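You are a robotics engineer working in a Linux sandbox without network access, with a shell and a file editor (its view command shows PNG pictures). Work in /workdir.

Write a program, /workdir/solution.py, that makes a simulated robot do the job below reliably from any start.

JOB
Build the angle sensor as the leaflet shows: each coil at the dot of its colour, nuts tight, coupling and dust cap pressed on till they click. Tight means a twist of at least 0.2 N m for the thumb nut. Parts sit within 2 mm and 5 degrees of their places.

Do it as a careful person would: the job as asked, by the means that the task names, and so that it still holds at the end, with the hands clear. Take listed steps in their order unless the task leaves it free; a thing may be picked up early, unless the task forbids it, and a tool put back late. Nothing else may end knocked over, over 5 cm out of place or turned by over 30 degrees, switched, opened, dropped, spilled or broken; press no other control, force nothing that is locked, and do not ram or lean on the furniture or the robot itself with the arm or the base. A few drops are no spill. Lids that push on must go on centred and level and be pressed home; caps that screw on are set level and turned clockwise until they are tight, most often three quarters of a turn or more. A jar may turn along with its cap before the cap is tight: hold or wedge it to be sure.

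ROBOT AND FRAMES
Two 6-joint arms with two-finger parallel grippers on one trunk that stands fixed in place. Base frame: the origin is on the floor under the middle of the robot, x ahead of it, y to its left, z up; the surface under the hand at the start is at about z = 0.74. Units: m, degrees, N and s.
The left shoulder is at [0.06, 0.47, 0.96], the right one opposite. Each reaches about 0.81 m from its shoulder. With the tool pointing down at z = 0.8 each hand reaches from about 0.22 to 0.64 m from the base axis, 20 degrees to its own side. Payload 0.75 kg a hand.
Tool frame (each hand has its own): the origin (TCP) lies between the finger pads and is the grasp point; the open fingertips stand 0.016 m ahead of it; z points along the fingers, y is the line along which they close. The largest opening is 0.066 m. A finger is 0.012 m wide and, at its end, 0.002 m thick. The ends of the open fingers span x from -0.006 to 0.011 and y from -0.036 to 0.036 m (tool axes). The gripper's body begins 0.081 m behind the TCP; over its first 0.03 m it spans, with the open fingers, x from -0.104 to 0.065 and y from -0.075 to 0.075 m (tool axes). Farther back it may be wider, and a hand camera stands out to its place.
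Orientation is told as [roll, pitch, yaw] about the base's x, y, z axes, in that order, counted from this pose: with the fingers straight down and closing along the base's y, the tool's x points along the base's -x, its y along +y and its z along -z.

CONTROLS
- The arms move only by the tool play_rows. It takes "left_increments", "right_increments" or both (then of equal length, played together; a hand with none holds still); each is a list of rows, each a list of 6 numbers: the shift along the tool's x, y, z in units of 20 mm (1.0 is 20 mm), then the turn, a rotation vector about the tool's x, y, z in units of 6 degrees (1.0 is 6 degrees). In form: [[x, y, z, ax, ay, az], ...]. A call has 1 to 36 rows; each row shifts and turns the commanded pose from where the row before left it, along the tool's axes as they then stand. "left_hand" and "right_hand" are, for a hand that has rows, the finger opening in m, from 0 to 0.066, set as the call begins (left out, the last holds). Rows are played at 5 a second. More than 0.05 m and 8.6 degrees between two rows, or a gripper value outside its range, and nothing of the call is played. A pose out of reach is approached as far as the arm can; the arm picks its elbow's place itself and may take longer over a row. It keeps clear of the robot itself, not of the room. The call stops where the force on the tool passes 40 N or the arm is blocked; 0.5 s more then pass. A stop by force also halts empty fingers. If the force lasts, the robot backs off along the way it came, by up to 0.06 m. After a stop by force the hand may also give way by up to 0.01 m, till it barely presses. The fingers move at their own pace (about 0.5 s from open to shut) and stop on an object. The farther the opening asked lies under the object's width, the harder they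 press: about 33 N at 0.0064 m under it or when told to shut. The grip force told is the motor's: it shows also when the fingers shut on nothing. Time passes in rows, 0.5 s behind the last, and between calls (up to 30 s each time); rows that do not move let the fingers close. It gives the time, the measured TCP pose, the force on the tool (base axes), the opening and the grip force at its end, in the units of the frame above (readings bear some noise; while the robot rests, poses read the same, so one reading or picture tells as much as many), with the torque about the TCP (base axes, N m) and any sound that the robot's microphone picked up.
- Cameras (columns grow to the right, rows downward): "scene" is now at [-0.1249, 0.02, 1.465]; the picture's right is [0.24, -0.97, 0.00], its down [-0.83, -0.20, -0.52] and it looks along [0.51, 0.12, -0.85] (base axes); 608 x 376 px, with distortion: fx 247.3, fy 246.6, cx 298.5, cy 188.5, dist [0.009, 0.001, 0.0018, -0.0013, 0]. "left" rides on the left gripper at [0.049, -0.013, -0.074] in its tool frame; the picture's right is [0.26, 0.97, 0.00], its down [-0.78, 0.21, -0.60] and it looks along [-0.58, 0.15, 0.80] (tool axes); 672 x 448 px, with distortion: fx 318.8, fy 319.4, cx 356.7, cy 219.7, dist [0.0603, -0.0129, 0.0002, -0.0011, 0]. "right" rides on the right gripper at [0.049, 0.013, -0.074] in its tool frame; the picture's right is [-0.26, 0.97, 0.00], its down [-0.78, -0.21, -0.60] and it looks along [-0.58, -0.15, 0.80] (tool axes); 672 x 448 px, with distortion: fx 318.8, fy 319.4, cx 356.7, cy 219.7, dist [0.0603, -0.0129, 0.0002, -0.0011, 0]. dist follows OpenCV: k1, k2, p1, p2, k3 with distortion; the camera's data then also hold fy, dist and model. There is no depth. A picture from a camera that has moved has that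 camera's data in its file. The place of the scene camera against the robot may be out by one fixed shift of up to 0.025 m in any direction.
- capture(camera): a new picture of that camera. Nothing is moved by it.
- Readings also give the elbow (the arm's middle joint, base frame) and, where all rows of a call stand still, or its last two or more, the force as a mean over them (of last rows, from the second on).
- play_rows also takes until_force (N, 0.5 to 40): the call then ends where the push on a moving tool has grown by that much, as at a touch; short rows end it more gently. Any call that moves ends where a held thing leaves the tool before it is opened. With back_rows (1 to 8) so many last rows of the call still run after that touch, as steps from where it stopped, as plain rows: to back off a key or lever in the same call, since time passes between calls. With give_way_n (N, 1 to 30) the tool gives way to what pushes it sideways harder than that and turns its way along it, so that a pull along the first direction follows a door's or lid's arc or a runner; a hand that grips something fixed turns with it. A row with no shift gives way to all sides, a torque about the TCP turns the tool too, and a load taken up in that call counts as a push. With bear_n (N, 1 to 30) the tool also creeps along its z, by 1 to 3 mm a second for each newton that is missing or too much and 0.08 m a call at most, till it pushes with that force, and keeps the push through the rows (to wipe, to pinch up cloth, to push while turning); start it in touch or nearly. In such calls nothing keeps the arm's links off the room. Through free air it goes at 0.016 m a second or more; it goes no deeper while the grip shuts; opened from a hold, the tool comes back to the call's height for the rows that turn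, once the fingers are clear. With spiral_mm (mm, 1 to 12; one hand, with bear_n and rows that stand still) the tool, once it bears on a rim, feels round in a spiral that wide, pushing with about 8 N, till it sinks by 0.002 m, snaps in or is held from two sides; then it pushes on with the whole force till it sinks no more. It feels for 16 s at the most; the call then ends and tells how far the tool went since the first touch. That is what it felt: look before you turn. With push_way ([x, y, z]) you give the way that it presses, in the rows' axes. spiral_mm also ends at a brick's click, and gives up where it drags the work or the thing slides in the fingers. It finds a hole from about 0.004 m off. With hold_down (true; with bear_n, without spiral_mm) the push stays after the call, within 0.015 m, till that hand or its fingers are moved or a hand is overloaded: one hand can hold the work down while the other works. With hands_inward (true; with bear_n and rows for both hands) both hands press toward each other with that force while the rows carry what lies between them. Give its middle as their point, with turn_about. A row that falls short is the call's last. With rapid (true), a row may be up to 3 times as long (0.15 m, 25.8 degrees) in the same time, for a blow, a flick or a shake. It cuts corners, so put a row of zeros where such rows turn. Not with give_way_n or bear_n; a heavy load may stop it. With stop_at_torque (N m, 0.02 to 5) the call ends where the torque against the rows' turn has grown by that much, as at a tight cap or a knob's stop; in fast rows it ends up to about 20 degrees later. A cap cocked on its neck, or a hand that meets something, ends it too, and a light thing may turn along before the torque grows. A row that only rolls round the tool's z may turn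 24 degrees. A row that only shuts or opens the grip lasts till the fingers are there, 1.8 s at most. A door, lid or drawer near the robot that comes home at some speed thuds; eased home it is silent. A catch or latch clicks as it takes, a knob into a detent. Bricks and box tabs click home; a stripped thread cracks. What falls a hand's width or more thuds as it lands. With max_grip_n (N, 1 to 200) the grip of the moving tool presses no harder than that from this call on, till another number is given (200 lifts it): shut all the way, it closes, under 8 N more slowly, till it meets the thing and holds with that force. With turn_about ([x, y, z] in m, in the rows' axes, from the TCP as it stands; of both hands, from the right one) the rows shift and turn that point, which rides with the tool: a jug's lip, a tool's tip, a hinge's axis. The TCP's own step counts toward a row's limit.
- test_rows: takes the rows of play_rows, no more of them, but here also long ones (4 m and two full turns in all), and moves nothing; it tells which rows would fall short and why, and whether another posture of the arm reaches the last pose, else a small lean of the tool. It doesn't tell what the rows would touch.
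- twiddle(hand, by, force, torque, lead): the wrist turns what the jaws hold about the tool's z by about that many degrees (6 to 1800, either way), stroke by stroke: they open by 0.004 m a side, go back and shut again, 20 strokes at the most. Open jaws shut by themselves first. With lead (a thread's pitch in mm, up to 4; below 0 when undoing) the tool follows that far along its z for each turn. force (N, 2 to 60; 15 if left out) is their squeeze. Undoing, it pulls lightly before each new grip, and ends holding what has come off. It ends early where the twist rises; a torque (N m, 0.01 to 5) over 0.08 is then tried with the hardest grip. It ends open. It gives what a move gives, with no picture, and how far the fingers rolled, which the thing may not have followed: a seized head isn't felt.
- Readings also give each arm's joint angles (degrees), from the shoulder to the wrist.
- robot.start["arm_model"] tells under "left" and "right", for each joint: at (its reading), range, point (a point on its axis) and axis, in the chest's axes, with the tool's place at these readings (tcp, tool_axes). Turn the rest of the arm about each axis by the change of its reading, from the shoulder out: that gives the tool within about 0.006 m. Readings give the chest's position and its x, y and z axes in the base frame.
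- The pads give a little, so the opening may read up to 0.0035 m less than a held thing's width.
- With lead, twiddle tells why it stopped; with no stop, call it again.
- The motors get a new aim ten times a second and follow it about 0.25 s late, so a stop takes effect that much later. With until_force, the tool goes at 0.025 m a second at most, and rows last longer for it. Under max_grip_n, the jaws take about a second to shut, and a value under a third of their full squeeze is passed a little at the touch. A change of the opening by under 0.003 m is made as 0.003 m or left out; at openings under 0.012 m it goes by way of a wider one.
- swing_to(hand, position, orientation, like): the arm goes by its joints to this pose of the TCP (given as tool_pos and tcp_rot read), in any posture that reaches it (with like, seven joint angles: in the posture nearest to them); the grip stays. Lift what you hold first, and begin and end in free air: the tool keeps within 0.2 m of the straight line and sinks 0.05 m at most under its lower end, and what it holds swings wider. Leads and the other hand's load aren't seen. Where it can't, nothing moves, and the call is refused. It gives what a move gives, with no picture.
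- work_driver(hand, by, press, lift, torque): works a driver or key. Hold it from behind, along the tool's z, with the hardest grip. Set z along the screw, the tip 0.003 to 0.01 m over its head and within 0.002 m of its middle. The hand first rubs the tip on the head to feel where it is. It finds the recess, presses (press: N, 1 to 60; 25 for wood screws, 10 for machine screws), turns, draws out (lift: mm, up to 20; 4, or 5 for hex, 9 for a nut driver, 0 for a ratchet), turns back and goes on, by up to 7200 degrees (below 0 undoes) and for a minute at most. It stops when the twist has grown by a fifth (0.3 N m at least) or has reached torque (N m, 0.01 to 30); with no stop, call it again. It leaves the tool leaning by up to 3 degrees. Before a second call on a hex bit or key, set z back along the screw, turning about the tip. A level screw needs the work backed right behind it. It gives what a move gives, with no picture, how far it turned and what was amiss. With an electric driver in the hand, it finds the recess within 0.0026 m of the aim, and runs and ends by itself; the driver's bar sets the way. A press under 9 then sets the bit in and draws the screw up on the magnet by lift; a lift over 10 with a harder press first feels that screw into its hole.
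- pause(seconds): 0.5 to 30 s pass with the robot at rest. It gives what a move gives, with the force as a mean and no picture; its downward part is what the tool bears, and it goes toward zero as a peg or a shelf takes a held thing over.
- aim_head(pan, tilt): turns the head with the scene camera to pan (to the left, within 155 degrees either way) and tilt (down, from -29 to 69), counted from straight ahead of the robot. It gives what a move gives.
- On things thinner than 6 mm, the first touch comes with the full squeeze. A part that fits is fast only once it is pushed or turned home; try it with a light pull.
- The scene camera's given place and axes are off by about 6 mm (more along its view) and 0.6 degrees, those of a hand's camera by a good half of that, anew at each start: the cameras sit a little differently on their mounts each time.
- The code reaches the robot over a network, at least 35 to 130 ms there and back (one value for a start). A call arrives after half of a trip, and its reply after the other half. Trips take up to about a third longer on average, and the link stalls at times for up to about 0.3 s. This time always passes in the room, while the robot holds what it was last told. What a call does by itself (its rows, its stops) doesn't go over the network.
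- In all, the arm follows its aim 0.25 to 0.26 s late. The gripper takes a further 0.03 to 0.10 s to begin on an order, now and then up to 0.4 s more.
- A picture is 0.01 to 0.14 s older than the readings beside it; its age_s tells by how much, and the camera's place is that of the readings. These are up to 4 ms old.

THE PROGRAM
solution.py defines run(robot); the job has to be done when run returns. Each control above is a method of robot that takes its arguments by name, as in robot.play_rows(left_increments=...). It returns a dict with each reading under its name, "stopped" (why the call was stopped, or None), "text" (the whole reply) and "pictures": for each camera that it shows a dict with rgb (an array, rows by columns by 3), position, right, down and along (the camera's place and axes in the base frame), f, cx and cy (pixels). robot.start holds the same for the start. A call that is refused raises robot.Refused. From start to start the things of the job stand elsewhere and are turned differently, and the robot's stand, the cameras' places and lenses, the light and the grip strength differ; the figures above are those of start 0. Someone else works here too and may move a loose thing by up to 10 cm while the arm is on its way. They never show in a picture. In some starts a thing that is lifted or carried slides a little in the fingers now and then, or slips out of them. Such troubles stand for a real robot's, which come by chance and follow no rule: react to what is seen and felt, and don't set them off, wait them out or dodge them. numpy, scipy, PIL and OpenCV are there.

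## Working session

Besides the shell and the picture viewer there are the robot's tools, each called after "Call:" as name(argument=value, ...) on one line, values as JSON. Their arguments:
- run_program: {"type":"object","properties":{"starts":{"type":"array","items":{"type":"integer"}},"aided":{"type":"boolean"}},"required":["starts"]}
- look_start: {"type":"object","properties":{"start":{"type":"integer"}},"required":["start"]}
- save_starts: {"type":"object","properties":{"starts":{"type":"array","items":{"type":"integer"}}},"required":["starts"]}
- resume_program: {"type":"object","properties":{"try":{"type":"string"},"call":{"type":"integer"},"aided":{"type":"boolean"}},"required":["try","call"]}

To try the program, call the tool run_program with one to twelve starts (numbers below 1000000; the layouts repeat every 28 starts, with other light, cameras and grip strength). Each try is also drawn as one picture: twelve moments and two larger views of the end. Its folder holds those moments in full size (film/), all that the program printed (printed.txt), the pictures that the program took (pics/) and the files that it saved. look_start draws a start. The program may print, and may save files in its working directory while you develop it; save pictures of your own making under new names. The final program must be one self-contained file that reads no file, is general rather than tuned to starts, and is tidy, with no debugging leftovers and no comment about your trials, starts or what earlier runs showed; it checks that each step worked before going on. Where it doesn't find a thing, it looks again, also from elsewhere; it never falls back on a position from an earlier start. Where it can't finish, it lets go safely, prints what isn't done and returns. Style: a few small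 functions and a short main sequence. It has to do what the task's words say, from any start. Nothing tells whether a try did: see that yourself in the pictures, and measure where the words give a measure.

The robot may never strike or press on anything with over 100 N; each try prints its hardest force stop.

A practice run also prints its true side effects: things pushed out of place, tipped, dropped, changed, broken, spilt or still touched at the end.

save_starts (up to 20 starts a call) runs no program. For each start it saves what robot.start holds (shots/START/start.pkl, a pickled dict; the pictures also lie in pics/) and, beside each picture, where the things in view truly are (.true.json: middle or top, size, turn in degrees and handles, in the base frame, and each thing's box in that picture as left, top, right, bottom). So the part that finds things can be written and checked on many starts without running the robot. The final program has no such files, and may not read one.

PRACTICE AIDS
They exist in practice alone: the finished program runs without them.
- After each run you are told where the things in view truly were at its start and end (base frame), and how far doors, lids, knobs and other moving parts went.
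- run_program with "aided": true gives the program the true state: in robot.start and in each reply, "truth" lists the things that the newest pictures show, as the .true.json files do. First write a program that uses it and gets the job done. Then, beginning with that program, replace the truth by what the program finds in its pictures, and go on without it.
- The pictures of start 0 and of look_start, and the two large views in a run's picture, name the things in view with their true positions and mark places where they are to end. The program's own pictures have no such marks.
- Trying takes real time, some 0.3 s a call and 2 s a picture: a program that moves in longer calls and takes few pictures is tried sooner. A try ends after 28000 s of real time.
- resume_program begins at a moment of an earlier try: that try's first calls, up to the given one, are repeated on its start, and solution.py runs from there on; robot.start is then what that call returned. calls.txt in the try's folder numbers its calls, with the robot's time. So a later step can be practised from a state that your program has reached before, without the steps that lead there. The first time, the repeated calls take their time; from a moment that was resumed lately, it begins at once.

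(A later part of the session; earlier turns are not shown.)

```bash
cd /workdir && sed -n 1,520p solution.py
```

```text
"""Builds the angle sensor as its leaflet shows.

Both arms are calibrated on the sensor's base and the parts are found with the hand cameras. Each part is then
fetched, lined up by sight, felt onto its guide and checked in its seat. The main sequence is run(), at the end.
"""
import contextlib
import copy
import functools
import itertools
from collections import namedtuple

import cv2
import numpy as np
from scipy.ndimage import maximum_filter1d
from scipy.optimize import least_squares
from scipy.sparse.csgraph import dijkstra
from scipy.spatial.transform import Rotation

MM = 0.001
DEG = np.pi / 180
UP = np.array([0.0, 0.0, 1.0])


class Mishap(Exception):
    """A step did not work and is to be tried afresh."""


class Slip(Mishap):
    """The held part has left the fingers."""


# ---------------------------------------------------------------- poses

def turn(vector):
    return cv2.Rodrigues(np.asarray(vector, float))[0]


def turn_of(matrix):
    return Rotation.from_matrix(matrix).as_rotvec()


def rot_y(angle):
    return turn([0, angle, 0])


def rot_z(angle):
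    return turn([0, 0, angle])


def pose(place=(0, 0, 0), axes=np.eye(3)):
    out = np.eye(4)
    out[:3, :3], out[:3, 3] = axes, place
    return out


def inv(a):
    return pose(-a[:3, :3].T @ a[:3, 3], a[:3, :3].T)


def carry(a, points):
    return np.asarray(points) @ a[:3, :3].T + a[:3, 3]


def shifted(a, by):
    return pose(a[:3, 3] + by, a[:3, :3])


def nudged(a, step):
    """The pose shifted by step[:3] and turned about its own origin by step[3:]."""
    return pose(a[:3, 3] + step[:3], turn(step[3:]) @ a[:3, :3])


def step_between(a, b):
    return np.r_[b[:3, 3] - a[:3, 3], turn_of(b[:3, :3] @ a[:3, :3].T)]


def unit(v):
    return v / np.maximum(np.linalg.norm(v, axis=-1, keepdims=True), 1e-12)


def polar(radius, degrees):
    return radius * np.cos(degrees * DEG), radius * np.sin(degrees * DEG)


def yaw_of(a):
    return np.arctan2(a[1, 0], a[0, 0])


def wrap(angle):
    return (angle + np.pi) % (2 * np.pi) - np.pi


# ---------------------------------------------------------------- shapes and their outlines

def tube(radius, z0, z1, at=(0, 0), bore=0.0, edges="tbs"):
    """An upright tube in mm. edges: t top rim, b bottom rim, s sides, i and j the bore's rims."""
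    return at[0] * MM, at[1] * MM, z0 * MM, z1 * MM, radius * MM, bore * MM, edges


def ring(radius, z, at=(0, 0)):
    return at[0] * MM, at[1] * MM, z * MM, radius * MM


def polygon(corners, z):
    points = [np.array([x, y, z]) * MM for x, y in corners]
    return list(zip(points, points[1:] + points[:1]))


class Shape:
    """A rigid thing made of upright tubes, with further circles and lines that show on it."""

    def __init__(self, tubes, rings=(), lines=()):
        self.pieces = list(tubes), list(rings), list(lines)
        self.tubes = np.array([t[:6] for t in tubes])
        rings, sides = list(rings), []
        for x, y, z0, z1, radius, bore, edges in tubes:
            rims = {"t": (z1, radius), "b": (z0, radius), "i": (z1, bore), "j": (z0, bore)}
            rings += [(x, y) + rims[e] for e in edges if e in rims]
            if "s" in edges:
                count = int(np.clip((z1 - z0) / (1.7 * MM), 1, 24))
                heights = z0 + (np.arange(count) + 0.5) / count * (z1 - z0)
                sides += [(x, y, z, radius, way) for z in heights for way in (-1, 1)]
        self.sides = np.array(sides).reshape(-1, 5)
        points, ways = [], []
        for x, y, z, radius in rings:
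            count = int(np.clip(radius / (0.27 * MM), 16, 110))
            a = (np.arange(count) + 0.5) / count * 2 * np.pi
            points.append(np.c_[x + radius * np.cos(a), y + radius * np.sin(a), z + 0 * a])
            ways.append(np.c_[-np.sin(a), np.cos(a), 0 * a])
        for start, end in lines:
            count = int(np.clip(np.linalg.norm(end - start) / (3.1 * MM), 3, 36))
            points.append(start + np.outer((np.arange(count) + 0.5) / count, end - start))
            ways.append(np.tile(unit(end - start), (count, 1)))
        self.points, self.ways = np.vstack(points), np.vstack(ways)
        x, y, z0, z1, radius, _ = self.tubes.T
        self.middle = np.array([0, 0, (z0.min() + z1.max()) / 2])
        self.size = np.hypot(np.hypot(x, y) + radius, np.maximum(z1 - self.middle[2], self.middle[2] - z0)).max()

    def joined(self, other, by):
        """This shape with another one set upright on it."""
        tubes, rings, lines = other.pieces
        return Shape(self.pieces[0] + [(t[0] + by[0], t[1] + by[1], t[2] + by[2], t[3] + by[2]) + t[4:] for t in tubes],
                     self.pieces[1] + [(r[0] + by[0], r[1] + by[1], r[2] + by[2], r[3]) for r in rings],
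                     self.pieces[2] + [(a + by, b + by) for a, b in lines])

    def gap(self, points):
        """The distance from each point, given in the shape's frame, to the nearest tube."""
        x, y, z0, z1, radius, _ = self.tubes.T
        side = np.hypot(points[..., 0, None] - x, points[..., 1, None] - y) - radius
        end = np.maximum(z0 - points[..., 2, None], points[..., 2, None] - z1)
        outside = np.hypot(np.maximum(side, 0), np.maximum(end, 0))
        return (outside + np.minimum(np.maximum(side, end), 0)).min(-1)

    def lowest(self, place):
        """The height of the shape's lowest point in this pose."""
        x, y, z0, z1, radius, _ = self.tubes.T
        ends = carry(place, np.c_[np.r_[x, x], np.r_[y, y], np.r_[z0, z1]])
        return (ends[:, 2] - np.r_[radius, radius] * np.hypot(*place[:2, 2])).min()

    def outline(self, eye):
        """Points on the edges as seen from eye, and the edges' directions there."""
        away = eye[:2] - self.sides[:, :2]
        radius = self.sides[:, 3]
        spread = np.arccos(np.minimum(radius / np.maximum(np.linalg.norm(away, axis=1), 1e-9), 1))
        a = np.arctan2(away[:, 1], away[:, 0]) + self.sides[:, 4] * spread
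        sides = self.sides[:, :3] + radius[:, None] * np.c_[np.cos(a), np.sin(a), 0 * a]
        return np.vstack([self.points, sides]), np.vstack([self.ways, np.tile(UP, (len(a), 1))])

    def hides(self, eye, points, grow):
        """Which points the tubes, made larger by grow, hide from eye."""
        ray = points - eye
        x, y, z0, z1, radius, bore = (c[None, :] for c in self.tubes.T)
        dx, dy, dz = (np.where(abs(c) < 1e-9, 1e-9, c)[:, None] for c in ray.T)
        low, high = (z0 - grow - eye[2]) / dz, (z1 + grow - eye[2]) / dz
        flat = dx * dx + dy * dy
        middle = ((x - eye[0]) * dx + (y - eye[1]) * dy) / flat
        miss = (x - eye[0]) ** 2 + (y - eye[1]) ** 2 - middle ** 2 * flat
        outer = np.sqrt(np.maximum((radius + grow) ** 2 - miss, 0) / flat)
        inner = np.sqrt(np.maximum(np.where(bore > 0, bore - grow, 0) ** 2 - miss, 0) / flat)
        enter = np.maximum(np.maximum(np.minimum(low, high), middle - outer), 0)
        leave = np.minimum(np.minimum(np.maximum(low, high), middle + outer), 1)
        return ((enter < leave) & ((enter < middle - inner) | (leave > middle + inner))).any(1)


OTHER, MAT, GREEN, DARK, PALE, RED, ORANGE, YELLOW, BLUE = range(9)


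def colour_classes(rgb):
    """A colour class for each pixel; brightness and the hue of green are taken relative to the table's mat."""
    hue, saturation, value = cv2.split(cv2.cvtColor(rgb / 255, cv2.COLOR_RGB2HSV))
    mat = (abs(hue - 160) < 12) & (saturation > 0.4)
    mat_hue, mat_value = (np.median(hue[mat]), np.median(value[mat])) if mat.mean() > 0.05 else (158, 0.75)
    grey = saturation < 0.27
    return np.select(
        [(value < 0.16) | grey & (value < 0.57 * mat_value), grey, abs(hue - mat_hue - 6) < 15, (hue > 95) & (hue < 160),
         (hue > 200) & (hue < 260), (hue < 12) | (hue > 335), hue < 33, hue < 75],
        [DARK, PALE, MAT, GREEN, BLUE, RED, ORANGE, YELLOW], OTHER).astype(np.uint8)


def camera_pose(picture):
    axes = np.stack([picture["right"], picture["down"], picture["along"]], 1)
    return pose(picture["position"], turn(turn_of(axes)))


class View:
    """A picture, the pose of its camera, and the part of it that the fingers leave free."""

    def __init__(self, picture, camera):
        self.rgb, self.camera = picture["rgb"], camera
        self.matrix = np.array([[picture["f"], 0, picture["cx"]], [0, picture["fy"], picture["cy"]], [0, 0, 1]])
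        self.dist = np.asarray(picture["dist"], float)
        self.free = np.zeros(self.rgb.shape[:2], np.uint8)
        self.free[3:-3, 3:-3] = 1
        smooth = cv2.GaussianBlur(self.rgb.astype(np.float32), (0, 0), 0.7)
        self.slopes = [cv2.Scharr(smooth, cv2.CV_32F, 1 - k, k).astype(np.int16) for k in (0, 1)]
        self.classes = colour_classes(smooth)

    def pixels(self, points, camera=None):
        """Where the points show; those behind the camera land outside the picture."""
        local = carry(inv(self.camera if camera is None else camera), points)
        depth = np.maximum(local[..., 2], 1e-3)
        x, y = np.clip(local[..., 0] / depth, -1.9, 1.9), np.clip(local[..., 1] / depth, -1.9, 1.9)
        k1, k2, p1, p2, _ = self.dist
        r2 = x * x + y * y
        gain = 1 + k1 * r2 + k2 * np.minimum(r2, 3) ** 2
        u = x * gain + 2 * p1 * x * y + p2 * (r2 + 2 * x * x)
        v = y * gain + p1 * (r2 + 2 * y * y) + 2 * p2 * x * y
        out = np.stack([u, v], -1) * self.matrix.diagonal()[:2] + self.matrix[:2, 2]
        return np.where(local[..., 2:] > 0.01, out, -1e3)

    def sample(self, image, pixels):
        grid = np.asarray(pixels, np.float32).reshape(len(pixels), -1, 2)
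        out = cv2.remap(image, grid, None, cv2.INTER_LINEAR)
        return out.reshape(pixels.shape[:-1] + image.shape[2:])

    def cells(self, pixels):
        u, v = np.moveaxis(np.rint(pixels).astype(int), -1, 0)
        return np.clip(v, 0, self.free.shape[0] - 1), np.clip(u, 0, self.free.shape[1] - 1)

    def shows(self, pixels):
        return self.free[self.cells(pixels)] > 0

    def colours(self, points):
        """The colour class in which each point shows, or -1 where the picture does not reach."""
        cells = self.cells(self.pixels(points))
        return np.where(self.free[cells] > 0, self.classes[cells].astype(int), -1)

    def edge_strength(self, pixels, normals):
        """How much more the colour changes across the expected edge than along it."""
        gx, gy = (self.sample(s, pixels) / np.float32(32) for s in self.slopes)
        nx, ny = normals.T[..., None, None].astype(np.float32)
        across = np.linalg.norm(gx * nx + gy * ny, axis=-1)
        along = np.linalg.norm(gx * ny - gy * nx, axis=-1)
        return np.maximum(across - along, 0)


Edges = namedtuple("Edges", "points pixels normals index")
Fit = namedtuple("Fit", "pose score count information")


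def visible_edges(view, shape, place, others=()):
    """The edges of a shape at this place that the picture should show."""
    eye = view.camera[:3, 3]
    own_eye = carry(inv(place), eye)
    points, ways = shape.outline(own_eye)
    world = carry(place, points)
    pixels = view.pixels(world)
    index = np.flatnonzero(view.shows(pixels))
    index = index[~shape.hides(own_eye, points[index], -0.15 * MM)]
    for other, other_place in others:
        back = inv(other_place)
        index = index[~other.hides(carry(back, eye), carry(back, world[index]), 0.6 * MM)]
    way = view.pixels(carry(place, points[index] + 0.2 * MM * ways[index])) - pixels[index]
    return Edges(world[index], pixels[index], unit(way[:, ::-1] * [1, -1]), index)


def find_edges(view, edges, reach):
    """For each expected edge point, the offset in pixels to the likeliest edge and its weight."""
    offsets = np.arange(-reach - 0.5, reach + 0.6, 0.5)
    strength = view.edge_strength(edges.pixels[:, None] + offsets[:, None] * edges.normals[:, None], edges.normals)
    middle = strength[:, 1:-1]
    peak = (middle >= strength[:, :-2]) & (middle > strength[:, 2:])
    merit = peak * middle / (middle + 6) * np.exp(-0.5 * (offsets[1:-1] / (0.8 * reach)) ** 2)
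    best = merit.argmax(1)
    rows = np.arange(len(best))
    a, b, c = (strength[rows, best + k] for k in range(3))
    offset = offsets[best + 1] + 0.25 * np.clip((a - c) / np.minimum(a - 2 * b + c, -1e-6), -1, 1)
    return offset, peak[rows, best] * b * b / (b * b + 25)


def edge_gains(view, edges, centre):
    """Pixels that each edge point moves across its edge per shift and per turn about centre."""
    local = carry(inv(view.camera), edges.points)
    scale = view.matrix[0, 0] / local[:, 2:]
    push = np.c_[edges.normals, -(edges.normals * local[:, :2]).sum(1) / local[:, 2]] * scale
    push = push @ view.camera[:3, :3].T
    return np.c_[push, np.cross(edges.points - centre, push)]


def fit_shape(views, shape, guess, spread, others=(), reaches=(6, 4, 3, 2, 2, 1.5), start=None):
    """Pulls a shape onto the edges in the pictures. spread is the covariance of the guess."""
    prior = np.linalg.inv(spread)
    place, information = guess if start is None else start, prior
    for reach in reaches:
        seen = [(view, visible_edges(view, shape, place, others)) for view in views]
        found = [find_edges(view, edges, reach) + (edge_gains(view, edges, place[:3, 3]),)
                 for view, edges in seen if len(edges.index) >= 8]
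        if not found:
            return Fit(guess, 0.0, 0, prior)
        offset, weight, gains = (np.concatenate(column) for column in zip(*found))
        drift, step = step_between(guess, place), np.zeros(6)
        for width in (0.7 * reach, 0.4 * reach, 0.3 * reach):
            trust = weight / (1 + ((offset - gains @ step) / width) ** 2) ** 2
            trust *= 0.5 / max(0.3 * reach, 0.5) ** 2
            information = prior + gains.T @ (trust[:, None] * gains)
            step = np.linalg.solve(information, gains.T @ (trust * offset) - prior @ drift)
        place = nudged(place, step)
    score = np.mean(weight / (1 + ((offset - gains @ step) / 0.8) ** 4))
    return Fit(place, score, len(offset), information)


def likely_shifts(view, edges, reach, count):
    """The shifts of the picture, within reach pixels, at which the edges fit best."""
    stride = max(1.0, reach / 22)
    line = np.arange(-reach, reach + 0.1, stride)
    shifts = np.stack(np.meshgrid(line, line), -1).reshape(-1, 2)
    pick = np.linspace(0, len(edges.index) - 1, min(len(edges.index), 120)).astype(int)
    strength = view.edge_strength(edges.pixels[pick, None] + shifts, edges.normals[pick])
    merit = (strength / (strength + 4)).mean(0).reshape(len(line), -1)
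    peaks = np.flatnonzero(merit == cv2.dilate(merit, np.ones((5, 5))))
    return shifts[peaks[np.argsort(-merit.ravel()[peaks])[:count]]]


def search_shape(view, shape, guess, spread, others=(), reach=20, count=3, reaches=(4, 3, 2, 2, 1.5)):
    """As fit_shape, from a guess that may be out by up to reach pixels."""
    edges = visible_edges(view, shape, guess, others)
    if len(edges.index) < 8:
        return Fit(guess, 0.0, 0, np.linalg.inv(spread))
    gains = edge_gains(view, edges, guess[:3, 3])
    solve = np.linalg.solve(np.linalg.inv(spread) + gains.T @ gains, gains.T)
    fits = [fit_shape([view], shape, guess, spread, others, reaches, nudged(guess, solve @ (edges.normals @ shift)))
            for shift in likely_shifts(view, edges, reach, count)]
    return max(fits, key=lambda fit: fit.score * min(1, fit.count / (0.7 * len(edges.index))))


def spread_of(shift_mm, turn_deg, axes=np.eye(3), lever=np.zeros(3)):
    """Covariance of a pose that may shift along and turn about these axes; lever leads from the pivot to it."""
    frame = np.kron(np.eye(2), axes)
    frame[:3, 3:] = np.cross(lever, np.eye(3)) @ axes
    sigma = np.r_[np.broadcast_to(shift_mm, 3) * MM, np.broadcast_to(turn_deg, 3) * DEG]
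    return frame @ np.diag(sigma ** 2) @ frame.T


# ---------------------------------------------------------------- the arms

SIDES = {"left": -1, "right": 1}
DOWN = np.diag([-1.0, 1.0, -1.0])
UPPER_ARM, UPPER_ARM_BEND, FOREARM, HAND = np.hypot(0.0595, 0.3), np.arctan2(0.0595, 0.3), 0.3, 0.1997
JOINT_LOW = np.array([-75, -98, 28, -169, 10, -169]) * DEG
JOINT_HIGH = np.array([125, 68, 170, 169, 121, 169]) * DEG
FRICTION, FRICTION_PER_SAG = np.array([0.2, 0.1, 0.04, 0.04, 0.06, 0.15]) * DEG, 0.55
STIFFNESS = np.array([3, 4.7, 4, 1, 2.4, 0.2]) / DEG
SCATTER, DRIFT, LOST = (0.6 * MM) ** 2, (0.35 * MM) ** 2, (15 * MM) ** 2  # variances: of a move, per move, after a stop
ROW_UNITS = np.array([20 * MM] * 3 + [6 * DEG] * 3)
OPEN, GENTLE, FIRM = 0.066, 10, 60
FINGER = np.array([(14.6, -1.4, 9.2, 0.2, 2.3), (-42, -26, 24.3, 5, 27), (-47, -28, 28, 5.4, 29), (-54, -29, 29.8, 6, 30),
                   (-61, -29, 26, 6, 30), (-81, -24, 22, 4, 30)]) * MM  # sections: z, span in x, span in y
PALM = np.array([(-30, 30), (-75, 75), (-106, -81)])


def box_points(x, y, z, pitch):
    """Points on the faces of a box whose spans are given in mm."""
    lines = [np.linspace(low, high, int((high - low) / pitch) + 2) for low, high in (x, y, z)]
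    grid = np.stack(np.meshgrid(*lines), -1).reshape(-1, 3)
    return grid[((grid == grid.min(0)) | (grid == grid.max(0))).any(1)] * MM


def box_gap(coordinates, spans):
    """How far points, given as their x, y and z, lie outside a box with these spans."""
    beyond = np.array([np.maximum(low - c, c - high) for c, (low, high) in zip(coordinates, spans)])
    return np.linalg.norm(np.maximum(beyond, 0), axis=0) + np.minimum(beyond.max(0), 0)


def finger_points(opening, heights, across):
    """Points round one finger's sections at these heights along the tool."""
    x0, x1, y0, y1 = (np.interp(-heights, -FINGER[:, 0], column)[:, None] for column in FINGER.T[1:])
    a, b = (g.ravel() for g in np.meshgrid(np.linspace(0, 1, across), [0, 0.5, 1]))
    points = np.broadcast_arrays(x0 + a * (x1 - x0), opening / 2 + y0 + b * (y1 - y0), heights[:, None])
    return np.stack(points, -1).reshape(-1, 3)


@functools.lru_cache(64)
def gripper_points(side, opening):
    finger = finger_points(opening, np.r_[14.6:-20:-3.5, -20:-82:-6] * MM, 6)
    camera = box_points((-7.5, 7.5), (-7.5, 7.5), (-15, 0), 5) @ turn(np.array([-0.15 * side, -0.62, 0])).T
    return np.vstack([finger, finger * [1, -1, 1], camera + np.array([49, 13 * side, -74]) * MM,
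                      box_points(*PALM, 12), box_points((30, 60), (-20, 20), (-104, -90), 10),
                      box_points((-104, -66), (-48, 48), (-145, -105), 19), box_points((-36, 36), (-36, 36), (-230, -106), 30)])


def shoulder(side):
    return np.array([0.06, -0.47 * side, 0.96])


def tool_pose(side, q):
    heading = rot_z(side * q[0])
    reach = UPPER_ARM * rot_y(q[1] + UPPER_ARM_BEND)[:, 2] + FOREARM * rot_y(q[1] + q[2])[:, 2]
    axes = heading @ rot_y(q[1] + q[2]) @ rot_z(side * q[3]) @ rot_y(q[4]) @ rot_z(side * q[5])
    return pose(shoulder(side) + heading @ reach + HAND * axes[:, 2], axes)


def joints_for(side, tool):
    """Joint angles for a tool pose or a stack of them; a pose out of reach gives a straight elbow."""
    wrist = tool[..., :3, 3] - HAND * tool[..., :3, 2] - shoulder(side)
    heading = np.arctan2(wrist[..., 1], wrist[..., 0])
    out, up = np.hypot(wrist[..., 0], wrist[..., 1]), wrist[..., 2]
    bend = np.arccos(np.clip((out ** 2 + up ** 2 - UPPER_ARM ** 2 - FOREARM ** 2) / (2 * UPPER_ARM * FOREARM), -1, 1))
    lean = np.arctan2(out, up) - np.arctan2(FOREARM * np.sin(bend), UPPER_ARM + FOREARM * np.cos(bend))
    ch, sh, cp, sp = np.cos(heading), np.sin(heading), np.cos(lean + bend), np.sin(lean + bend)
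    forearm = np.stack([ch * cp, sh * cp, -sp, -sh, ch, 0 * ch, ch * sp, sh * sp, cp], -1).reshape(heading.shape + (3, 3))
    m = forearm @ tool[..., :3, :3]
    return np.stack([side * heading, lean - UPPER_ARM_BEND, bend + UPPER_ARM_BEND,
                     side * np.arctan2(m[..., 1, 2], m[..., 0, 2]), np.arccos(np.clip(m[..., 2, 2], -1, 1)),
                     side * np.arctan2(m[..., 2, 1], -m[..., 2, 0])], -1)


def jacobian(side, q):
    tool = tool_pose(side, q)
    return np.array([step_between(tool, tool_pose(side, q + step)) for step in 1e-5 * np.eye(6)]).T / 1e-5


def sag(side, q):
    """How far the joints give under the weight of the arm."""
    lever = -jacobian(side, q)[2]
    upper, fore = lever[1] - lever[2], FOREARM * np.sin(q[1] + q[2])
    hand = lever[2] - fore
    return np.array([0, 3 * upper + 2.1 * fore + 0.5 * hand, 1.9 * fore + hand, 3.3 * lever[3], 1.6 * lever[4], 0]) * DEG


def line_between(a, b, stride, swing=7 * DEG):
    """Poses along the straight way from a to b, b included."""
    step = step_between(a, b)
    count = max(1, int(np.ceil(max(np.linalg.norm(step[:3]) / stride, np.linalg.norm(step[3:]) / swing) - 0.05)))
    return [nudged(a, step * (k + 1) / count) for k in range(count)]


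class Arm:
    """One arm. Poses are true ones: the joints' offsets, sag and friction are allowed for here."""

    def __init__(self, robot, name):
        self.robot, self.name, self.side = robot, name, SIDES[name]
        self.offsets, self.way, self.doubt = np.zeros(6), np.zeros(6), np.full(6, LOST)
        self.heard, self.snags = "", []
        self.take(robot.start)
        self.goal, self.command = self.joints, self.reading
        self.nominal_mount = self.mount = inv(self.reading) @ camera_pose(robot.start["pictures"][name])
        self.lens = View(robot.start["pictures"][name], self.mount)
        self.mask_fingers(self.lens)

    def take(self, reply):
        axes = Rotation.from_euler("xyz", reply[self.name + "_tcp_rot"], degrees=True).as_matrix() @ DOWN
        self.reading = pose(reply[self.name + "_tool_pos"], axes)
        self.width, self.twist = reply[self.name + "_width"], -axes[:, 2] @ reply[self.name + "_wrist_torque"]
        self.load = reply[self.name + "_ft_force"][2]
        self.heard += reply.get("heard") or ""

    @property
    def joints(self):
        return joints_for(self.side, self.reading) + self.offsets

    @property
    def tool(self):
        return tool_pose(self.side, self.joints)

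    def room(self, tools):
        """The least room that any joint has left in these poses; a stretched arm is unsteady and needs more."""
        q = joints_for(self.side, tools) - self.offsets
        return np.minimum((q - JOINT_LOW) * [1, 1, 0.3, 1, 1, 1], JOINT_HIGH - q).min(-1)

    def aim(self, tool):
        """The pose to command next so that the tool comes to this one."""
        q = joints_for(self.side, tool)
        self.way = np.clip(self.way + (q - self.goal) / (0.04 * DEG), -1, 1)
        self.goal = q
        give = sag(self.side, q)
        q = q - self.offsets - give + (FRICTION + FRICTION_PER_SAG * abs(give)) * self.way
        return tool_pose(self.side, np.clip(q, JOINT_LOW - 4 * DEG, JOINT_HIGH + 4 * DEG))

    def rows_to(self, command, rapid):
        rows = []
        for stop in line_between(self.command, command, 45 * MM, (24 if rapid else 8) * DEG):
            step = inv(self.command) @ stop
            row = np.round(np.r_[step[:3, 3], turn_of(step[:3, :3])] / ROW_UNITS, 2)
            self.command = self.command @ pose((row * ROW_UNITS)[:3], turn((row * ROW_UNITS)[3:]))
            rows.append(row.tolist())
        return rows

    def play(self, rows, opening=None, **options):
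        """Plays the rows and returns why they stopped short, if they did; losing a part is a mishap."""
        if opening is not None:
            options[self.name + "_hand"] = float(np.clip(opening, 0, OPEN))
        for first in range(0, len(rows), 36):
            reply = self.robot.play_rows(**{self.name + "_increments": rows[first:first + 36]}, **options)
            self.take(reply)
            stopped = reply["stopped"] or next((key for key in reply if "out of reach" in key), None)
            if stopped:
                self.goal, self.command, self.doubt = self.joints, self.reading, np.full(6, LOST)
                if "left the tool" in stopped:
                    raise Slip("the part slipped out of the fingers")
                return stopped
        return None

    def follow(self, tools, **options):
        return self.play([row for tool in tools for row in self.rows_to(self.aim(tool), "rapid" in options)], **options)

    def learn(self, rows=1):
        """After a move through free air, puts a fair share of the error down to the commanded pose."""
        error = step_between(tool_pose(self.side, self.goal - self.offsets), self.reading)
        stretch = 0.85 / np.tan(np.clip(self.goal[2] - UPPER_ARM_BEND, 0.3, 1.4) / 2)
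        doubt = self.doubt + DRIFT * rows
```

```bash
cd /workdir && sed -n 520,1000p solution.py
```

```text
        doubt = self.doubt + DRIFT * rows
        gain = doubt / (doubt + SCATTER * np.array([1, 1, stretch ** 2, 1, 1, 1]))
        self.goal, self.command, self.doubt = self.joints, nudged(self.command, gain * error), (1 - gain) * doubt

    def move(self, tool, stride=20 * MM, **options):
        return self.follow(line_between(tool_pose(self.side, self.goal), tool, stride), **options)

    def glide(self, tools, **options):
        """Follows poses that lie in free air, and remembers a posture in which that fails."""
        if self.follow(tools, **options):
            self.snags.append(self.joints)
            raise Mishap("the arm met something on its way")
        self.learn(len(tools))

    def go(self, tool, stride=10 * MM, **options):
        self.glide(line_between(tool_pose(self.side, self.goal), tool, stride), **options)

    def settle(self, tool, points, sideways, height, tries=5):
        """Corrects the tool's pose till points that ride with it are that near their places, or it rests on something."""
        for _ in range(tries):
            miss = carry(self.tool, points) - carry(tool, points)
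            if np.linalg.norm(miss[:, :2], axis=1).max() < sideways and abs(miss[:, 2].mean()) < height or self.load > 15:
                break
            self.go(tool)

    def relax(self):
        """Stops pressing on whatever the tool touches."""
        here = self.tool
        self.goal, self.way = self.joints, np.zeros(6)
        self.follow([here] * 2)

    def comes_free(self):
        """Pulls lightly and tells whether what the fingers hold comes along, and does so with little force."""
        here, self.goal = self.tool, self.joints
        for heights in ((2, 4, 6), (6.5, 7)):
            self.follow([shifted(here, z * MM * UP) for z in heights])
            if self.tool[2, 3] - here[2, 3] > max(2.5, 1.2 - 0.4 * self.load) * MM:
                return True
        self.relax()
        return False

    def leaning(self, tool, depth):
        """The pose to aim at so that the shoulder alone presses down by this much."""
        q = joints_for(self.side, tool)
        return tool_pose(self.side, q + np.eye(6)[1] * depth / np.linalg.norm(tool[:2, 3] - shoulder(self.side)[:2]))

    def pressing(self, tool, point, force):
        """The pose to aim at so that a point that rides with the tool presses straight down with this force."""
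        q = joints_for(self.side, tool)
        load = np.r_[-force * UP, np.cross(tool[:3, :3] @ point, -force * UP)]
        return tool_pose(self.side, q + jacobian(self.side, q).T @ load / STIFFNESS)

    def swing(self, tool):
        command = self.aim(tool)
        self.take(self.robot.swing_to(
            hand=self.name, position=command[:3, 3].tolist(),
            orientation=Rotation.from_matrix(command[:3, :3] @ DOWN).as_euler("xyz", degrees=True).tolist(),
            like=np.insert(joints_for(self.side, command) / DEG, 2, 0).tolist()))
        self.command = command

    def grip(self, opening, **options):
        return self.play([[0] * 6], opening, **options)

    def look(self):
        picture = self.robot.capture(camera=self.name)["pictures"][self.name]
        read = joints_for(self.side, camera_pose(picture) @ inv(self.nominal_mount))
        view = View(picture, tool_pose(self.side, read + self.offsets) @ self.mount)
        view.read_joints = read
        self.mask_fingers(view)
        return view

    def mask_fingers(self, view):
        for (top, *_), (bottom, *_) in zip(FINGER, FINGER[1:]):
            for way in (1, -1):
                pixels = view.pixels(finger_points(self.width, np.linspace(top, bottom, 5), 5) * [1, way, 1], self.mount)
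                hull = cv2.convexHull(np.rint(pixels[pixels[:, 0] > -999]).astype(np.int32))
                cv2.fillConvexPoly(view.free, hull, 0)
                cv2.polylines(view.free, [hull], True, 0, 7 if top == FINGER[0, 0] else 15)


# ---------------------------------------------------------------- the sensor and its parts (mm)

TABLE, BASE_TOP = 0.74, 0.76
CORES = [polar(40, 30 + 60 * k) for k in range(6)]
DOTS = [polar(60, 30 + 60 * k) for k in range(6)]
RODS = [polar(60, 120 * k) for k in range(3)]
ROD_HOLES = np.array([rod + (0,) for rod in RODS]) * MM
FIXTURE = (81.4, 104.6)
CORNERS = [(1, 1), (-1, 1), (-1, -1), (1, -1)]

BASE = Shape(
    [tube(69.3, -8.5, 0, edges="t"), tube(20.9, 0, 5.8, bore=16.5, edges="ti")]
    + [tube(4.75, 0, 22.5, at, edges="bs") for at in CORES] + [tube(3.53, 22.5, 24.85, at, edges="t") for at in CORES]
    + [tube(2.77, 0, 47, at, edges="s") for at in RODS] + [tube(3, 47, 57.4, at, edges="ts") for at in RODS]
    + [tube(4.32, -8.5, -5.74, (69.94 * a, 93.03 * b), edges="t") for a, b in CORNERS],
    [ring(3.26, 0.1, at) for at in DOTS],
    polygon([(FIXTURE[0] * a, FIXTURE[1] * b) for a, b in CORNERS], -8.5)
    + polygon([(-60.9 + 4.6 * a, 13.14 * b) for a, b in CORNERS], 0.1))

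CONNECTOR = (-45, 0)


def dabs(radius, z, colours, at=(0, 0)):
    """Points on a circle (mm) and the colour classes in which they should show."""
    return np.array([np.add(polar(radius, a), at).tolist() + [z] for a in range(0, 360, 30)]) * MM, colours


class Kind:
    """A sort of part, in mm. The fingertips take it at grip, where it is that wide. Its first dabs mark a patch
    of that radius by which it is spotted. lying is the height of its axis when it lies on its side, and clarity
    how well its edges show at best. mouth is the radius of a circle that only its underside has."""

    def __init__(self, name, count, shape, grip, width, paint, patch, lying=None, keyed=False, flips=False, clarity=1.0, mouth=None):
        self.name, self.count, self.shape, self.paint, self.keyed, self.flips = name, count, shape, paint, keyed, flips
        self.grip, self.width, self.patch, self.lying = np.array(grip) * MM, width * MM, patch * MM, lying and lying * MM
        self.height, self.clarity = float(shape.tubes[:, 3].max()), clarity
        self.long = not keyed and self.height > 2 * self.lying
        self.mouth = mouth and Shape([tube(mouth, 0, 1, edges="b")])
        self.turn_over = pose(shape.tubes[shape.tubes[:, 4].argmax(), 2:4].sum() * UP if mouth else self.height * UP, rot_y(np.pi))


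COIL = Shape([tube(12, 0.1, 1.5, bore=5.3, edges="bj"), tube(11, 1.5, 24.5, bore=5.3, edges=""), tube(11.5, 7.1, 19),
              tube(12, 24.5, 25.9, bore=5.3, edges="ti")])
COILS = {colour: Kind(name + " coil", 2, COIL, (0, 0, 18), 24, [dabs(9, 13, [colour])], 12, lying=12, flips=True)
         for name, colour in (("red", RED), ("yellow", YELLOW), ("blue", BLUE))}
BEARING = Kind("bearing", 2, Shape([tube(15.85, 0, 10, bore=6, edges="tbsi")], [ring(13.35, 10), ring(8.4, 10)]),
               (0, 0, 7), 32, [dabs(10.9, 10, [DARK, PALE])], 16, lying=16, flips=True)
SHAFT = Kind("magnet shaft", 1, Shape([tube(5.75, 0, 12, edges="bs"), tube(18.9, 12, 32), tube(5.8, 32, 68),
                                       tube(3.9, 68, 77.5, edges="s"), tube(3.1, 77.5, 79, edges="t")]),
             (0, 0, 52), 11.6, [dabs(14, 22, [DARK])], 17, lying=19, clarity=0.8)
STEM = [dabs(2, z, [PALE, DARK]) for z in (48, 56, 64, 72)]
SPACER = Kind("spacer", 3, Shape([tube(7.1, 0, 37.9, bore=3.15, edges="tbsij")]), (0, 0, 27), 14,
              [dabs(4, 19, [PALE]), dabs(4.5, 4, [PALE]), dabs(4.5, 34, [PALE])], 7, lying=7, flips=True)
BOARD = Kind("circuit board", 1, Shape([tube(68, 0, 1.9, bore=9.8, edges="ti"), tube(9, 1.9, 15, CONNECTOR), tube(6.8, 15, 26, CONNECTOR)],
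                                       [ring(radius, 1.9, at) for at in RODS for radius in (3.25, 6.1)]),
             CONNECTOR + (9,), 18, [dabs(25, 2, [GREEN]), dabs(4, 22, [DARK], CONNECTOR)], 68, keyed=True, clarity=0.9)
PLATE = Kind("end plate", 1, Shape([tube(70, 8, 12, bore=10, edges="tb"), tube(21, 12, 22, bore=17.1, edges="tbsi"),
                                    tube(21, 12, 15, bore=10.1, edges="i")] + [tube(6.5, 0, 8, at, edges="bs") for at in RODS],
                                   [ring(3.25, 12, at) for at in RODS] + [ring(10.15, 12, CONNECTOR)]),
             (0, 0, 17.5), 42, [dabs(29, 12, [PALE]), dabs(5, 10, [MAT, GREEN, DARK], CONNECTOR)], 70, keyed=True)
NUT = Kind("thumb nut", 3, Shape([tube(6.3, 0, 5, bore=3.5, edges="bj"), tube(12.9, 5, 13.4, bore=3.45, edges="bs"),
                                  tube(12.7, 13.4, 14, bore=3.45, edges="ti")]),
           (0, 0, 9.5), 26, [dabs(8, 10, [YELLOW]), dabs(8, 10, [YELLOW, ORANGE, GREEN])], 13, lying=13, mouth=6.25)
CAP = Kind("dust cap", 1, Shape([tube(10.4, 0, 13.7)], [ring(7.3, 0)]), (0, 0, 8), 21, [dabs(6, 7, [DARK])], 10,
           lying=10.4, mouth=7.3)
COUPLING = Kind("coupling", 1, Shape([tube(12.05, 0, 15.5)], [ring(4.2, 0)]), (0, 0, 9), 24, [dabs(7, 8, [ORANGE])], 12,
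                lying=12, mouth=4.2)
KINDS = [BOARD, PLATE, SHAFT, *COILS.values(), BEARING, SPACER, NUT, COUPLING, CAP]


class Part:
    def __init__(self, kind, place):
        self.kind, self.shape, self.pose = kind, kind.shape, place

    @property
    def middle(self):
        return carry(self.pose, self.shape.middle)


# ---------------------------------------------------------------- the bench: where things are and what is in the way

class Chart:
    """A grid over the table, rows along x and columns along y."""

    def __init__(self, pitch, x=(0.0, 0.96), y=(-0.72, 0.72)):
        self.pitch, self.corner = pitch, np.array([x[0], y[0]])
        self.xy = np.stack(np.meshgrid(np.arange(*x, pitch), np.arange(*y, pitch), indexing="ij"), -1)

    def points(self, z):
        return np.dstack([self.xy, np.full(self.xy.shape[:2], z)])

    def cells(self, points):
        index = np.clip(np.rint((points[..., :2] - self.corner) / self.pitch), 0, np.array(self.xy.shape[:2]) - 1).astype(int)
        return index[..., 0], index[..., 1]


CHART = Chart(3 * MM)
PLATFORM_EDGE, PLATFORM_TOP = 0.185, 0.836
COLUMN_RADIUS, COLUMN_TOP = 0.092, 0.92


def disc(diameter):
    """A round kernel for masks on the chart."""
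    size = int(diameter / CHART.pitch / 2) * 2 + 1
    return cv2.getStructuringElement(cv2.MORPH_ELLIPSE, (size, size))


def opened(mask, diameter):
    return cv2.morphologyEx(mask.astype(np.uint8), cv2.MORPH_OPEN, disc(diameter)) > 0


def grown(mask, by):
    return cv2.dilate(mask.astype(np.uint8), disc(2 * by)) > 0


def on_fixture(bench, points, margin=0.0):
    return (abs(carry(inv(bench.base), points)[..., :2]) < np.array(FIXTURE) * MM + margin).all(-1)


def footprint(part, margin):
    """The cells of the chart that a part covers."""
    near = np.linalg.norm(CHART.xy - part.middle[:2], axis=-1) < part.shape.size + margin
    if part.kind.long:
        near[near] = part.shape.gap(carry(inv(part.pose), CHART.points(part.middle[2])[near])) < margin
        near |= np.linalg.norm(CHART.xy - carry(part.pose, part.kind.paint[0][0].mean(0))[:2], axis=-1) < part.kind.patch + margin
    return near


def body_gap(points):
    """How far points keep from the robot's platform and from the columns on which its arms stand."""
    x, y, z = points.T
    platform = np.hypot(np.maximum(x - PLATFORM_EDGE, 0), np.maximum(z - PLATFORM_TOP, 0)) - 4 * MM
    column = np.linalg.norm([x - shoulder(-1)[0], abs(y) - shoulder(-1)[1], np.maximum(z - COLUMN_TOP, 0)], axis=0)
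    return np.minimum(platform, column - COLUMN_RADIUS)


def skyline(bench, covered, least_size):
    """Heights to keep above where something large covers the mat behind the work, as the leaning leaflet does."""
    solid = opened(covered & (CHART.xy[..., 0] > bench.base[0, 3]) & ~on_fixture(bench, CHART.points(TABLE), 0.015), 0.03)
    _, labels = cv2.connectedComponents(solid.astype(np.uint8))
    tall = grown(np.isin(labels, labels[opened(solid, least_size)]), 0.012)
    return TABLE + tall * np.minimum(0.05 + 1.6 * np.cumsum(tall, 0) * CHART.pitch, 0.28)


class Bench:
    def __init__(self, robot):
        self.robot = robot
        self.arms = [Arm(robot, name) for name in SIDES]
        self.base, self.sensor, self.sightings, self.dots = None, BASE, [], np.zeros((len(DOTS), BLUE + 1))
        self.parts, self.fitted, self.doubted, self.grip, self.shaft = [], [], [], None, None
        self.relief = np.full(CHART.xy.shape[:2], PLATFORM_TOP)
        self.top = self.bare = self.mat = self.dark = None
        self.chance = np.random.default_rng(0)

    def things(self, but=()):
        """Shapes and poses of the sensor as far as it is built, of its shaft while that leans, and of the loose parts."""
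        return [(self.sensor, self.base)] + [(p.shape, p.pose) for p in [self.shaft] + self.parts if p and p not in but]

    def hold(self, grip):
        self.grip, self.parts = grip, [part for part in self.parts if part is not grip.part]

    def headroom(self, place):
        """How far to lift a part from this pose before it can be carried off."""
        top = BASE_TOP + (0.08 if SHAFT in self.fitted else 0.058)
        return top + 0.012 - place[2, 3] if on_fixture(self, place[:3, 3]) else 0.05

    def gap(self, points, but=(), within=0.05):
        """How far sets of points (last but one axis) keep from everything on the bench, up to within."""
        flat = points.reshape(-1, 3)
        gaps = np.minimum(np.minimum(flat[:, 2] - self.relief[CHART.cells(flat)], body_gap(flat)), within)
        low = np.flatnonzero(flat[:, 2] < BASE_TOP + 0.09 + within)
        some = flat[low]
        least, most = some.min(0, initial=9) - within, some.max(0, initial=-9) + within
        for shape, place in self.things(but):
            middle = carry(place, shape.middle)
            if ((middle + shape.size > least) & (middle - shape.size < most)).all():
                near = low[np.einsum("ij,ij->i", some - middle, some - middle) < (shape.size + within) ** 2]
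                gaps[near] = np.minimum(gaps[near], shape.gap(carry(inv(place), flat[near])))
        return gaps.reshape(points.shape[:-1]).min(-1)

    def pin_gap(self, tools, opening):
        """How far the fingers and the palm keep from the rods and the shaft's tip, which are too thin to be met by a cloud of points."""
        pins = [rod + (z,) for rod in RODS for z in range(55, 0, -5)] + [(0, 0, 77)] * (SHAFT in self.fitted)
        x, y, z = np.moveaxis((carry(self.base, np.array(pins) * MM) - tools[:, None, :3, 3]) @ tools[:, :3, :3], -1, 0)
        x0, x1, y0, y1 = (np.interp(-z, -FINGER[:, 0], column) for column in FINGER.T[1:])
        fingers = box_gap((x, abs(y) - opening / 2, z), ((x0, x1), (y0, y1), FINGER[[-1, 0], 0]))
        palm = np.interp(box_gap((x, y, z), PALM * MM), [-0.02, 2 * MM, 0.012, 1], [-0.02, -MM, 5 * MM, 1])
        return np.minimum(fingers - MM, palm).min(1)

    def clearance(self, tools, cloud, but=(), within=0.05):
        """For each of a stack of tool poses, the gap of a cloud of points that rides with the tool and begins at a fingertip."""
        tools = np.asarray(tools)
        points = cloud @ np.swapaxes(tools[:, :3, :3], 1, 2) + tools[:, None, :3, 3]
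        gaps = np.concatenate([self.gap(points[k:k + 12], but, within) for k in range(0, len(points), 12)])
        return np.minimum(gaps, self.pin_gap(tools, 2 * cloud[0, 1]))

    def way_out(self, arm, tool, cloud):
        """Poses straight above the tool, from itself up to where it has plenty of room."""
        tools = np.array([shifted(tool, height * UP) for height in np.arange(0, 0.07, 0.012)])
        roomy = (self.clearance(tools, cloud, within=0.02) > 0.01) | (np.roll(arm.room(tools), -1) < -DEG)
        return list(tools[:np.argmax(np.r_[roomy[:-1], True]) + 1])

    def travel(self, arm, tool, **options):
        """Takes the tool to a pose in free air, arching over what lies between."""
        cloud = gripper_points(arm.side, options.get("opening", arm.width))[::2]
        if self.grip and self.grip.arm is arm:
            cloud = np.vstack([cloud, self.grip.on_tool(self.grip.part.shape.points[::3])])
        up, down = (self.way_out(arm, end, cloud) for end in (tool_pose(arm.side, arm.goal), tool))
        start, end, best = joints_for(arm.side, up[-1]), joints_for(arm.side, down[-1]), None
        for arch in np.array([0, 4, 8, 14, 22, 32]) * DEG:
            def at(t):
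                return tool_pose(arm.side, start + t * (end - start) - [0, arch * np.sin(np.pi * t), 0, 0, 0, 0])
            probes = [at(t) for t in np.linspace(0, 1, 25)]
            gaps = self.clearance(probes, cloud)
            merit = min((gaps - min(gaps[0], gaps[-1], 0.03)).min(), -0.003) - 0.001 * arch
            if best is None or merit > best[0]:
                steps = abs(np.array([step_between(a, b) for a, b in zip(probes, probes[1:])]))
                count = max(np.linalg.norm(steps[:, :3], axis=1).sum() / 0.032, np.linalg.norm(steps[:, 3:], axis=1).sum() / (6 * DEG))
                t = np.linspace(0, 1, int(count) + 2)[1:]
                best = merit, [at(k) for k in t - 0.04 * np.sin(2 * np.pi * t)]
            if merit > -0.004:
                break
        arm.glide(up[1:] + best[1], **options)
        if down[1:]:
            arm.glide(down[::-1])

    def park(self, arm):
        if np.linalg.norm(arm.tool[:3, 3] - parked(arm)[:3, 3]) > 0.03:
            self.travel(arm, parked(arm))

    def make_way(self, arm):
        for other in self.arms:
            if other is not arm:
                self.park(other)


def parked(arm):
    return pose([0.28, -0.46 * arm.side, 1.02], DOWN)


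def tool_axes(heading, tilt, roll=0.0):
    """Tool axes with the fingers leaning from straight down toward a heading."""
    angles = np.stack(np.broadcast_arrays(heading, -np.asarray(tilt), roll), -1)
    return Rotation.from_euler("ZYZ", angles.reshape(-1, 3)).as_matrix() @ DOWN


def stack(places, axes):
    out = np.tile(np.eye(4), (len(axes), 1, 1))
    out[:, :3, :3], out[:, :3, 3] = axes, places
    return out


def heading_to(arm, point):
    way = np.asarray(point)[..., :2] - shoulder(arm.side)[:2]
    return np.arctan2(way[..., 1], way[..., 0])


def viewpoints(bench, arm, target, distances, rolls=(0,), margin=0.03):
    """Safe tool poses from which the hand camera has the target in the clear part of its picture."""
    grid = np.meshgrid(np.arange(-75, 76, 25) * DEG, np.arange(-20, 51, 10) * DEG, np.array(rolls) * DEG, distances)
    swerve, tilt, roll, distance = (g.ravel() for g in grid)
    axes = tool_axes(heading_to(arm, target) + swerve, tilt, roll)
    ahead = carry(arm.mount, np.outer(distance, unit(np.array([0, -0.29, 1]))))
    tools = stack(target - (axes @ ahead[..., None])[..., 0], axes)
    tools = tools[arm.room(tools) > 2 * DEG]
    return tools[bench.clearance(tools, gripper_points(arm.side, OPEN)[::3]) > margin] if len(tools) else tools


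# ---------------------------------------------------------------- finding the base and calibrating the arms

def find_fixture(view):
    """A rough pose of the base, from the blue plate that shows round it, and how well that fits."""
    pixels = view.pixels(CHART.points(BASE_TOP - 5 * MM))
    red, green, blue = np.moveaxis(view.sample(view.rgb, pixels) + 12.0, -1, 0)
    blueness = np.clip(np.log(blue / np.maximum(red, green)) / 0.1 - 1, -1, 1)
    blueness *= view.shows(pixels)
    offsets = np.stack(np.mgrid[-50:51, -50:51], -1) * CHART.pitch / MM
    best = (-np.inf,)
    for yaw in np.arange(-90, 90, 4) * DEG:
        beyond = (abs(offsets @ rot_z(yaw)[:2, :2]) - FIXTURE).max(-1)
        blue_part = (beyond < 0) & (np.linalg.norm(offsets, axis=-1) > 70)
        rest = (beyond < 18) & ~blue_part
        match = cv2.filter2D(blueness.astype(np.float32), -1, (blue_part / blue_part.sum() - rest / rest.sum()) / 2)
        cell = np.unravel_index(match.argmax(), match.shape)
        best = max(best, (match[cell], yaw, cell))
    return pose(np.r_[CHART.xy[best[2]], BASE_TOP], rot_z(best[1])), best[0]


def sight_base(bench, arm):
    """Looks at the base with a camera whose pose is still uncertain and notes what it sees."""
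    view = arm.look()
    rough, _ = find_fixture(view)
    guesses = [rough @ pose(axes=rot_z(a * DEG)) for a in (0, -4, 4, 180, 176, 184)]
    if any(s[0] is arm for s in bench.sightings):
        guesses = [bench.base] + guesses
    best = None
    for guess in guesses:
        fit = search_shape(view, BASE, guess, spread_of(12, 4, lever=guess[:3, 3] - view.camera[:3, 3]), reach=22, count=2,
                           reaches=(8, 6, 4, 3, 3, 2, 2, 1.5))
        if best is None or fit.score > best.score:
            best = fit
        if best.score > 0.55 and bench.sightings:
            break
    if best.score > 0.36 and best.count > 250:
        noise = np.linalg.inv(best.information) + spread_of(0.2, 0.05)
        bench.sightings.append((arm, view.read_joints, inv(view.camera) @ best.pose, np.linalg.cholesky(np.linalg.inv(noise)).T))
        if len(bench.sightings) == 1:
            bench.base = best.pose
        colours = view.colours(carry(best.pose, np.c_[DOTS, np.zeros(len(DOTS))] * MM))
        bench.dots += colours[:, None] == np.arange(BLUE + 1)
        calibrate(bench)


def calibrate(bench):
    """Finds the base's pose, the joints' offsets and the cameras' mounts that explain all sightings."""
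    sigma = np.tile(np.r_[np.array([1, 1, 1, 2.5, 2.5, 3]) * DEG, [2.2 * MM] * 3, [0.35 * DEG] * 3], 2)
    first = pose(np.r_[bench.base[:2, 3], BASE_TOP], rot_z(yaw_of(bench.base)))

    def adopt(x):
        bench.base = nudged(first, np.array([x[0], x[1], 0, 0, 0, x[2]]) * 0.01)
        for arm, values in zip(bench.arms, (x[3:] * sigma).reshape(2, 12)):
            arm.goal = arm.goal + values[:6] - arm.offsets
            arm.offsets, arm.mount = values[:6], nudged(arm.nominal_mount, values[6:])

    def misfit(x):
        adopt(x)
        return np.concatenate([x[3:]] + [
            weight @ step_between(bench.base, tool_pose(arm.side, joints + arm.offsets) @ arm.mount @ seen)
            for arm, joints, seen, weight in bench.sightings])

    now = np.concatenate([np.r_[arm.offsets, step_between(arm.nominal_mount, arm.mount)] for arm in bench.arms])
    adopt(least_squares(misfit, np.r_[0, 0, 0, now / sigma], loss="soft_l1", f_scale=2, max_nfev=25).x)


def overview(bench):
    """Finds the base roughly with the head camera, and what stands tall behind it."""
    found = []
    for pan, tilt in ((0, 50), (0, 40), (25, 50), (-25, 50)):
        bench.robot.aim_head(pan=pan, tilt=tilt)
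        picture = bench.robot.capture(camera="scene")["pictures"]["scene"]
        view = View(picture, camera_pose(picture))
        found.append(find_fixture(view) + (view,))
        if found[-1][1] > 0.45:
            break
    bench.base, _, view = max(found, key=lambda f: f[1])
    bench.relief = np.maximum(PLATFORM_TOP, skyline(bench, view.colours(CHART.points(TABLE)) != MAT, 0.17))
    return view


def calibrate_arm(bench, arm):
    """Sights the base from postures that differ as much as they can."""
    tools = viewpoints(bench, arm, bench.base[:3, 3], (0.22, 0.27, 0.33, 0.39), (-140, -90, -45, 0, 45, 90, 140), 0.045)
    eyes = (tools @ arm.mount)[:, :3, 3] - bench.base[:3, 3]
    quality = unit(eyes)[:, 2] / np.linalg.norm(eyes, axis=1)
    joints = joints_for(arm.side, tools) * [3, 2, 2, 1.5, 1.5, 0.7]
    chosen = [np.argmax(quality * (1 - 0.3 * abs(joints[:, 5])))]
    while len(chosen) < 9:
        apart = np.linalg.norm(joints[:, None] - joints[chosen], axis=-1).min(1)
        chosen.append(np.argmax(apart * quality ** 2))
    for index in chosen[:1] + sorted(chosen[1:], key=lambda k: joints[k, 5]):
        bench.travel(arm, tools[index])
        sight_base(bench, arm)
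    bench.park(arm)


def find_base(bench):
    """Finds the base and calibrates both arms on it; returns the head camera's view, set right by the base."""
    for arm in bench.arms:
        arm.swing(parked(arm))
    view = overview(bench)
    rough = bench.base
    for arm in sorted(bench.arms, key=lambda a: np.linalg.norm(shoulder(a.side) - rough[:3, 3])):
        calibrate_arm(bench, arm)
    view.camera = shifted(view.camera, bench.base[:3, 3] - rough[:3, 3])
    bench.relief = np.maximum(PLATFORM_TOP, skyline(bench, view.colours(CHART.points(TABLE)) != MAT, 0.17))
    return view


# ---------------------------------------------------------------- looking over the table

WORK_AREA = Chart(25 * MM, (0.2, 0.78), (-0.55, 0.62)).points(TABLE + 0.01).reshape(-1, 3)


def well_seen(arm, tools, points):
    """For each tool pose, which points the hand camera would show steeply and from near enough."""
    seen = []
    for camera in tools @ arm.mount:
        rays = points - camera[:3, 3]
        pixels = arm.lens.pixels(points, camera)
        clear = arm.lens.shows(pixels[:, None] + [(25, 25), (-25, 25), (0, -25)]).all(1)
        seen.append(clear & (np.linalg.norm(rays, axis=1) < 0.42) & (unit(rays)[:, 2] < -0.68))
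    return seen


def survey_poses(bench, points, wanted):
    """Arms and tool poses that between them show each point as often as is wanted."""
    options, covers = [], []
    for arm in bench.arms:
        grid = np.meshgrid(np.arange(-30, 91, 10) * DEG, np.arange(0.25, 0.7, 0.06), [0.95, 1.0], np.array([-15, 0, 15]) * DEG,
                           np.array([-30, 0, 30]) * DEG)
        heading, out, z, tilt, swerve = (g.ravel() for g in grid)
```

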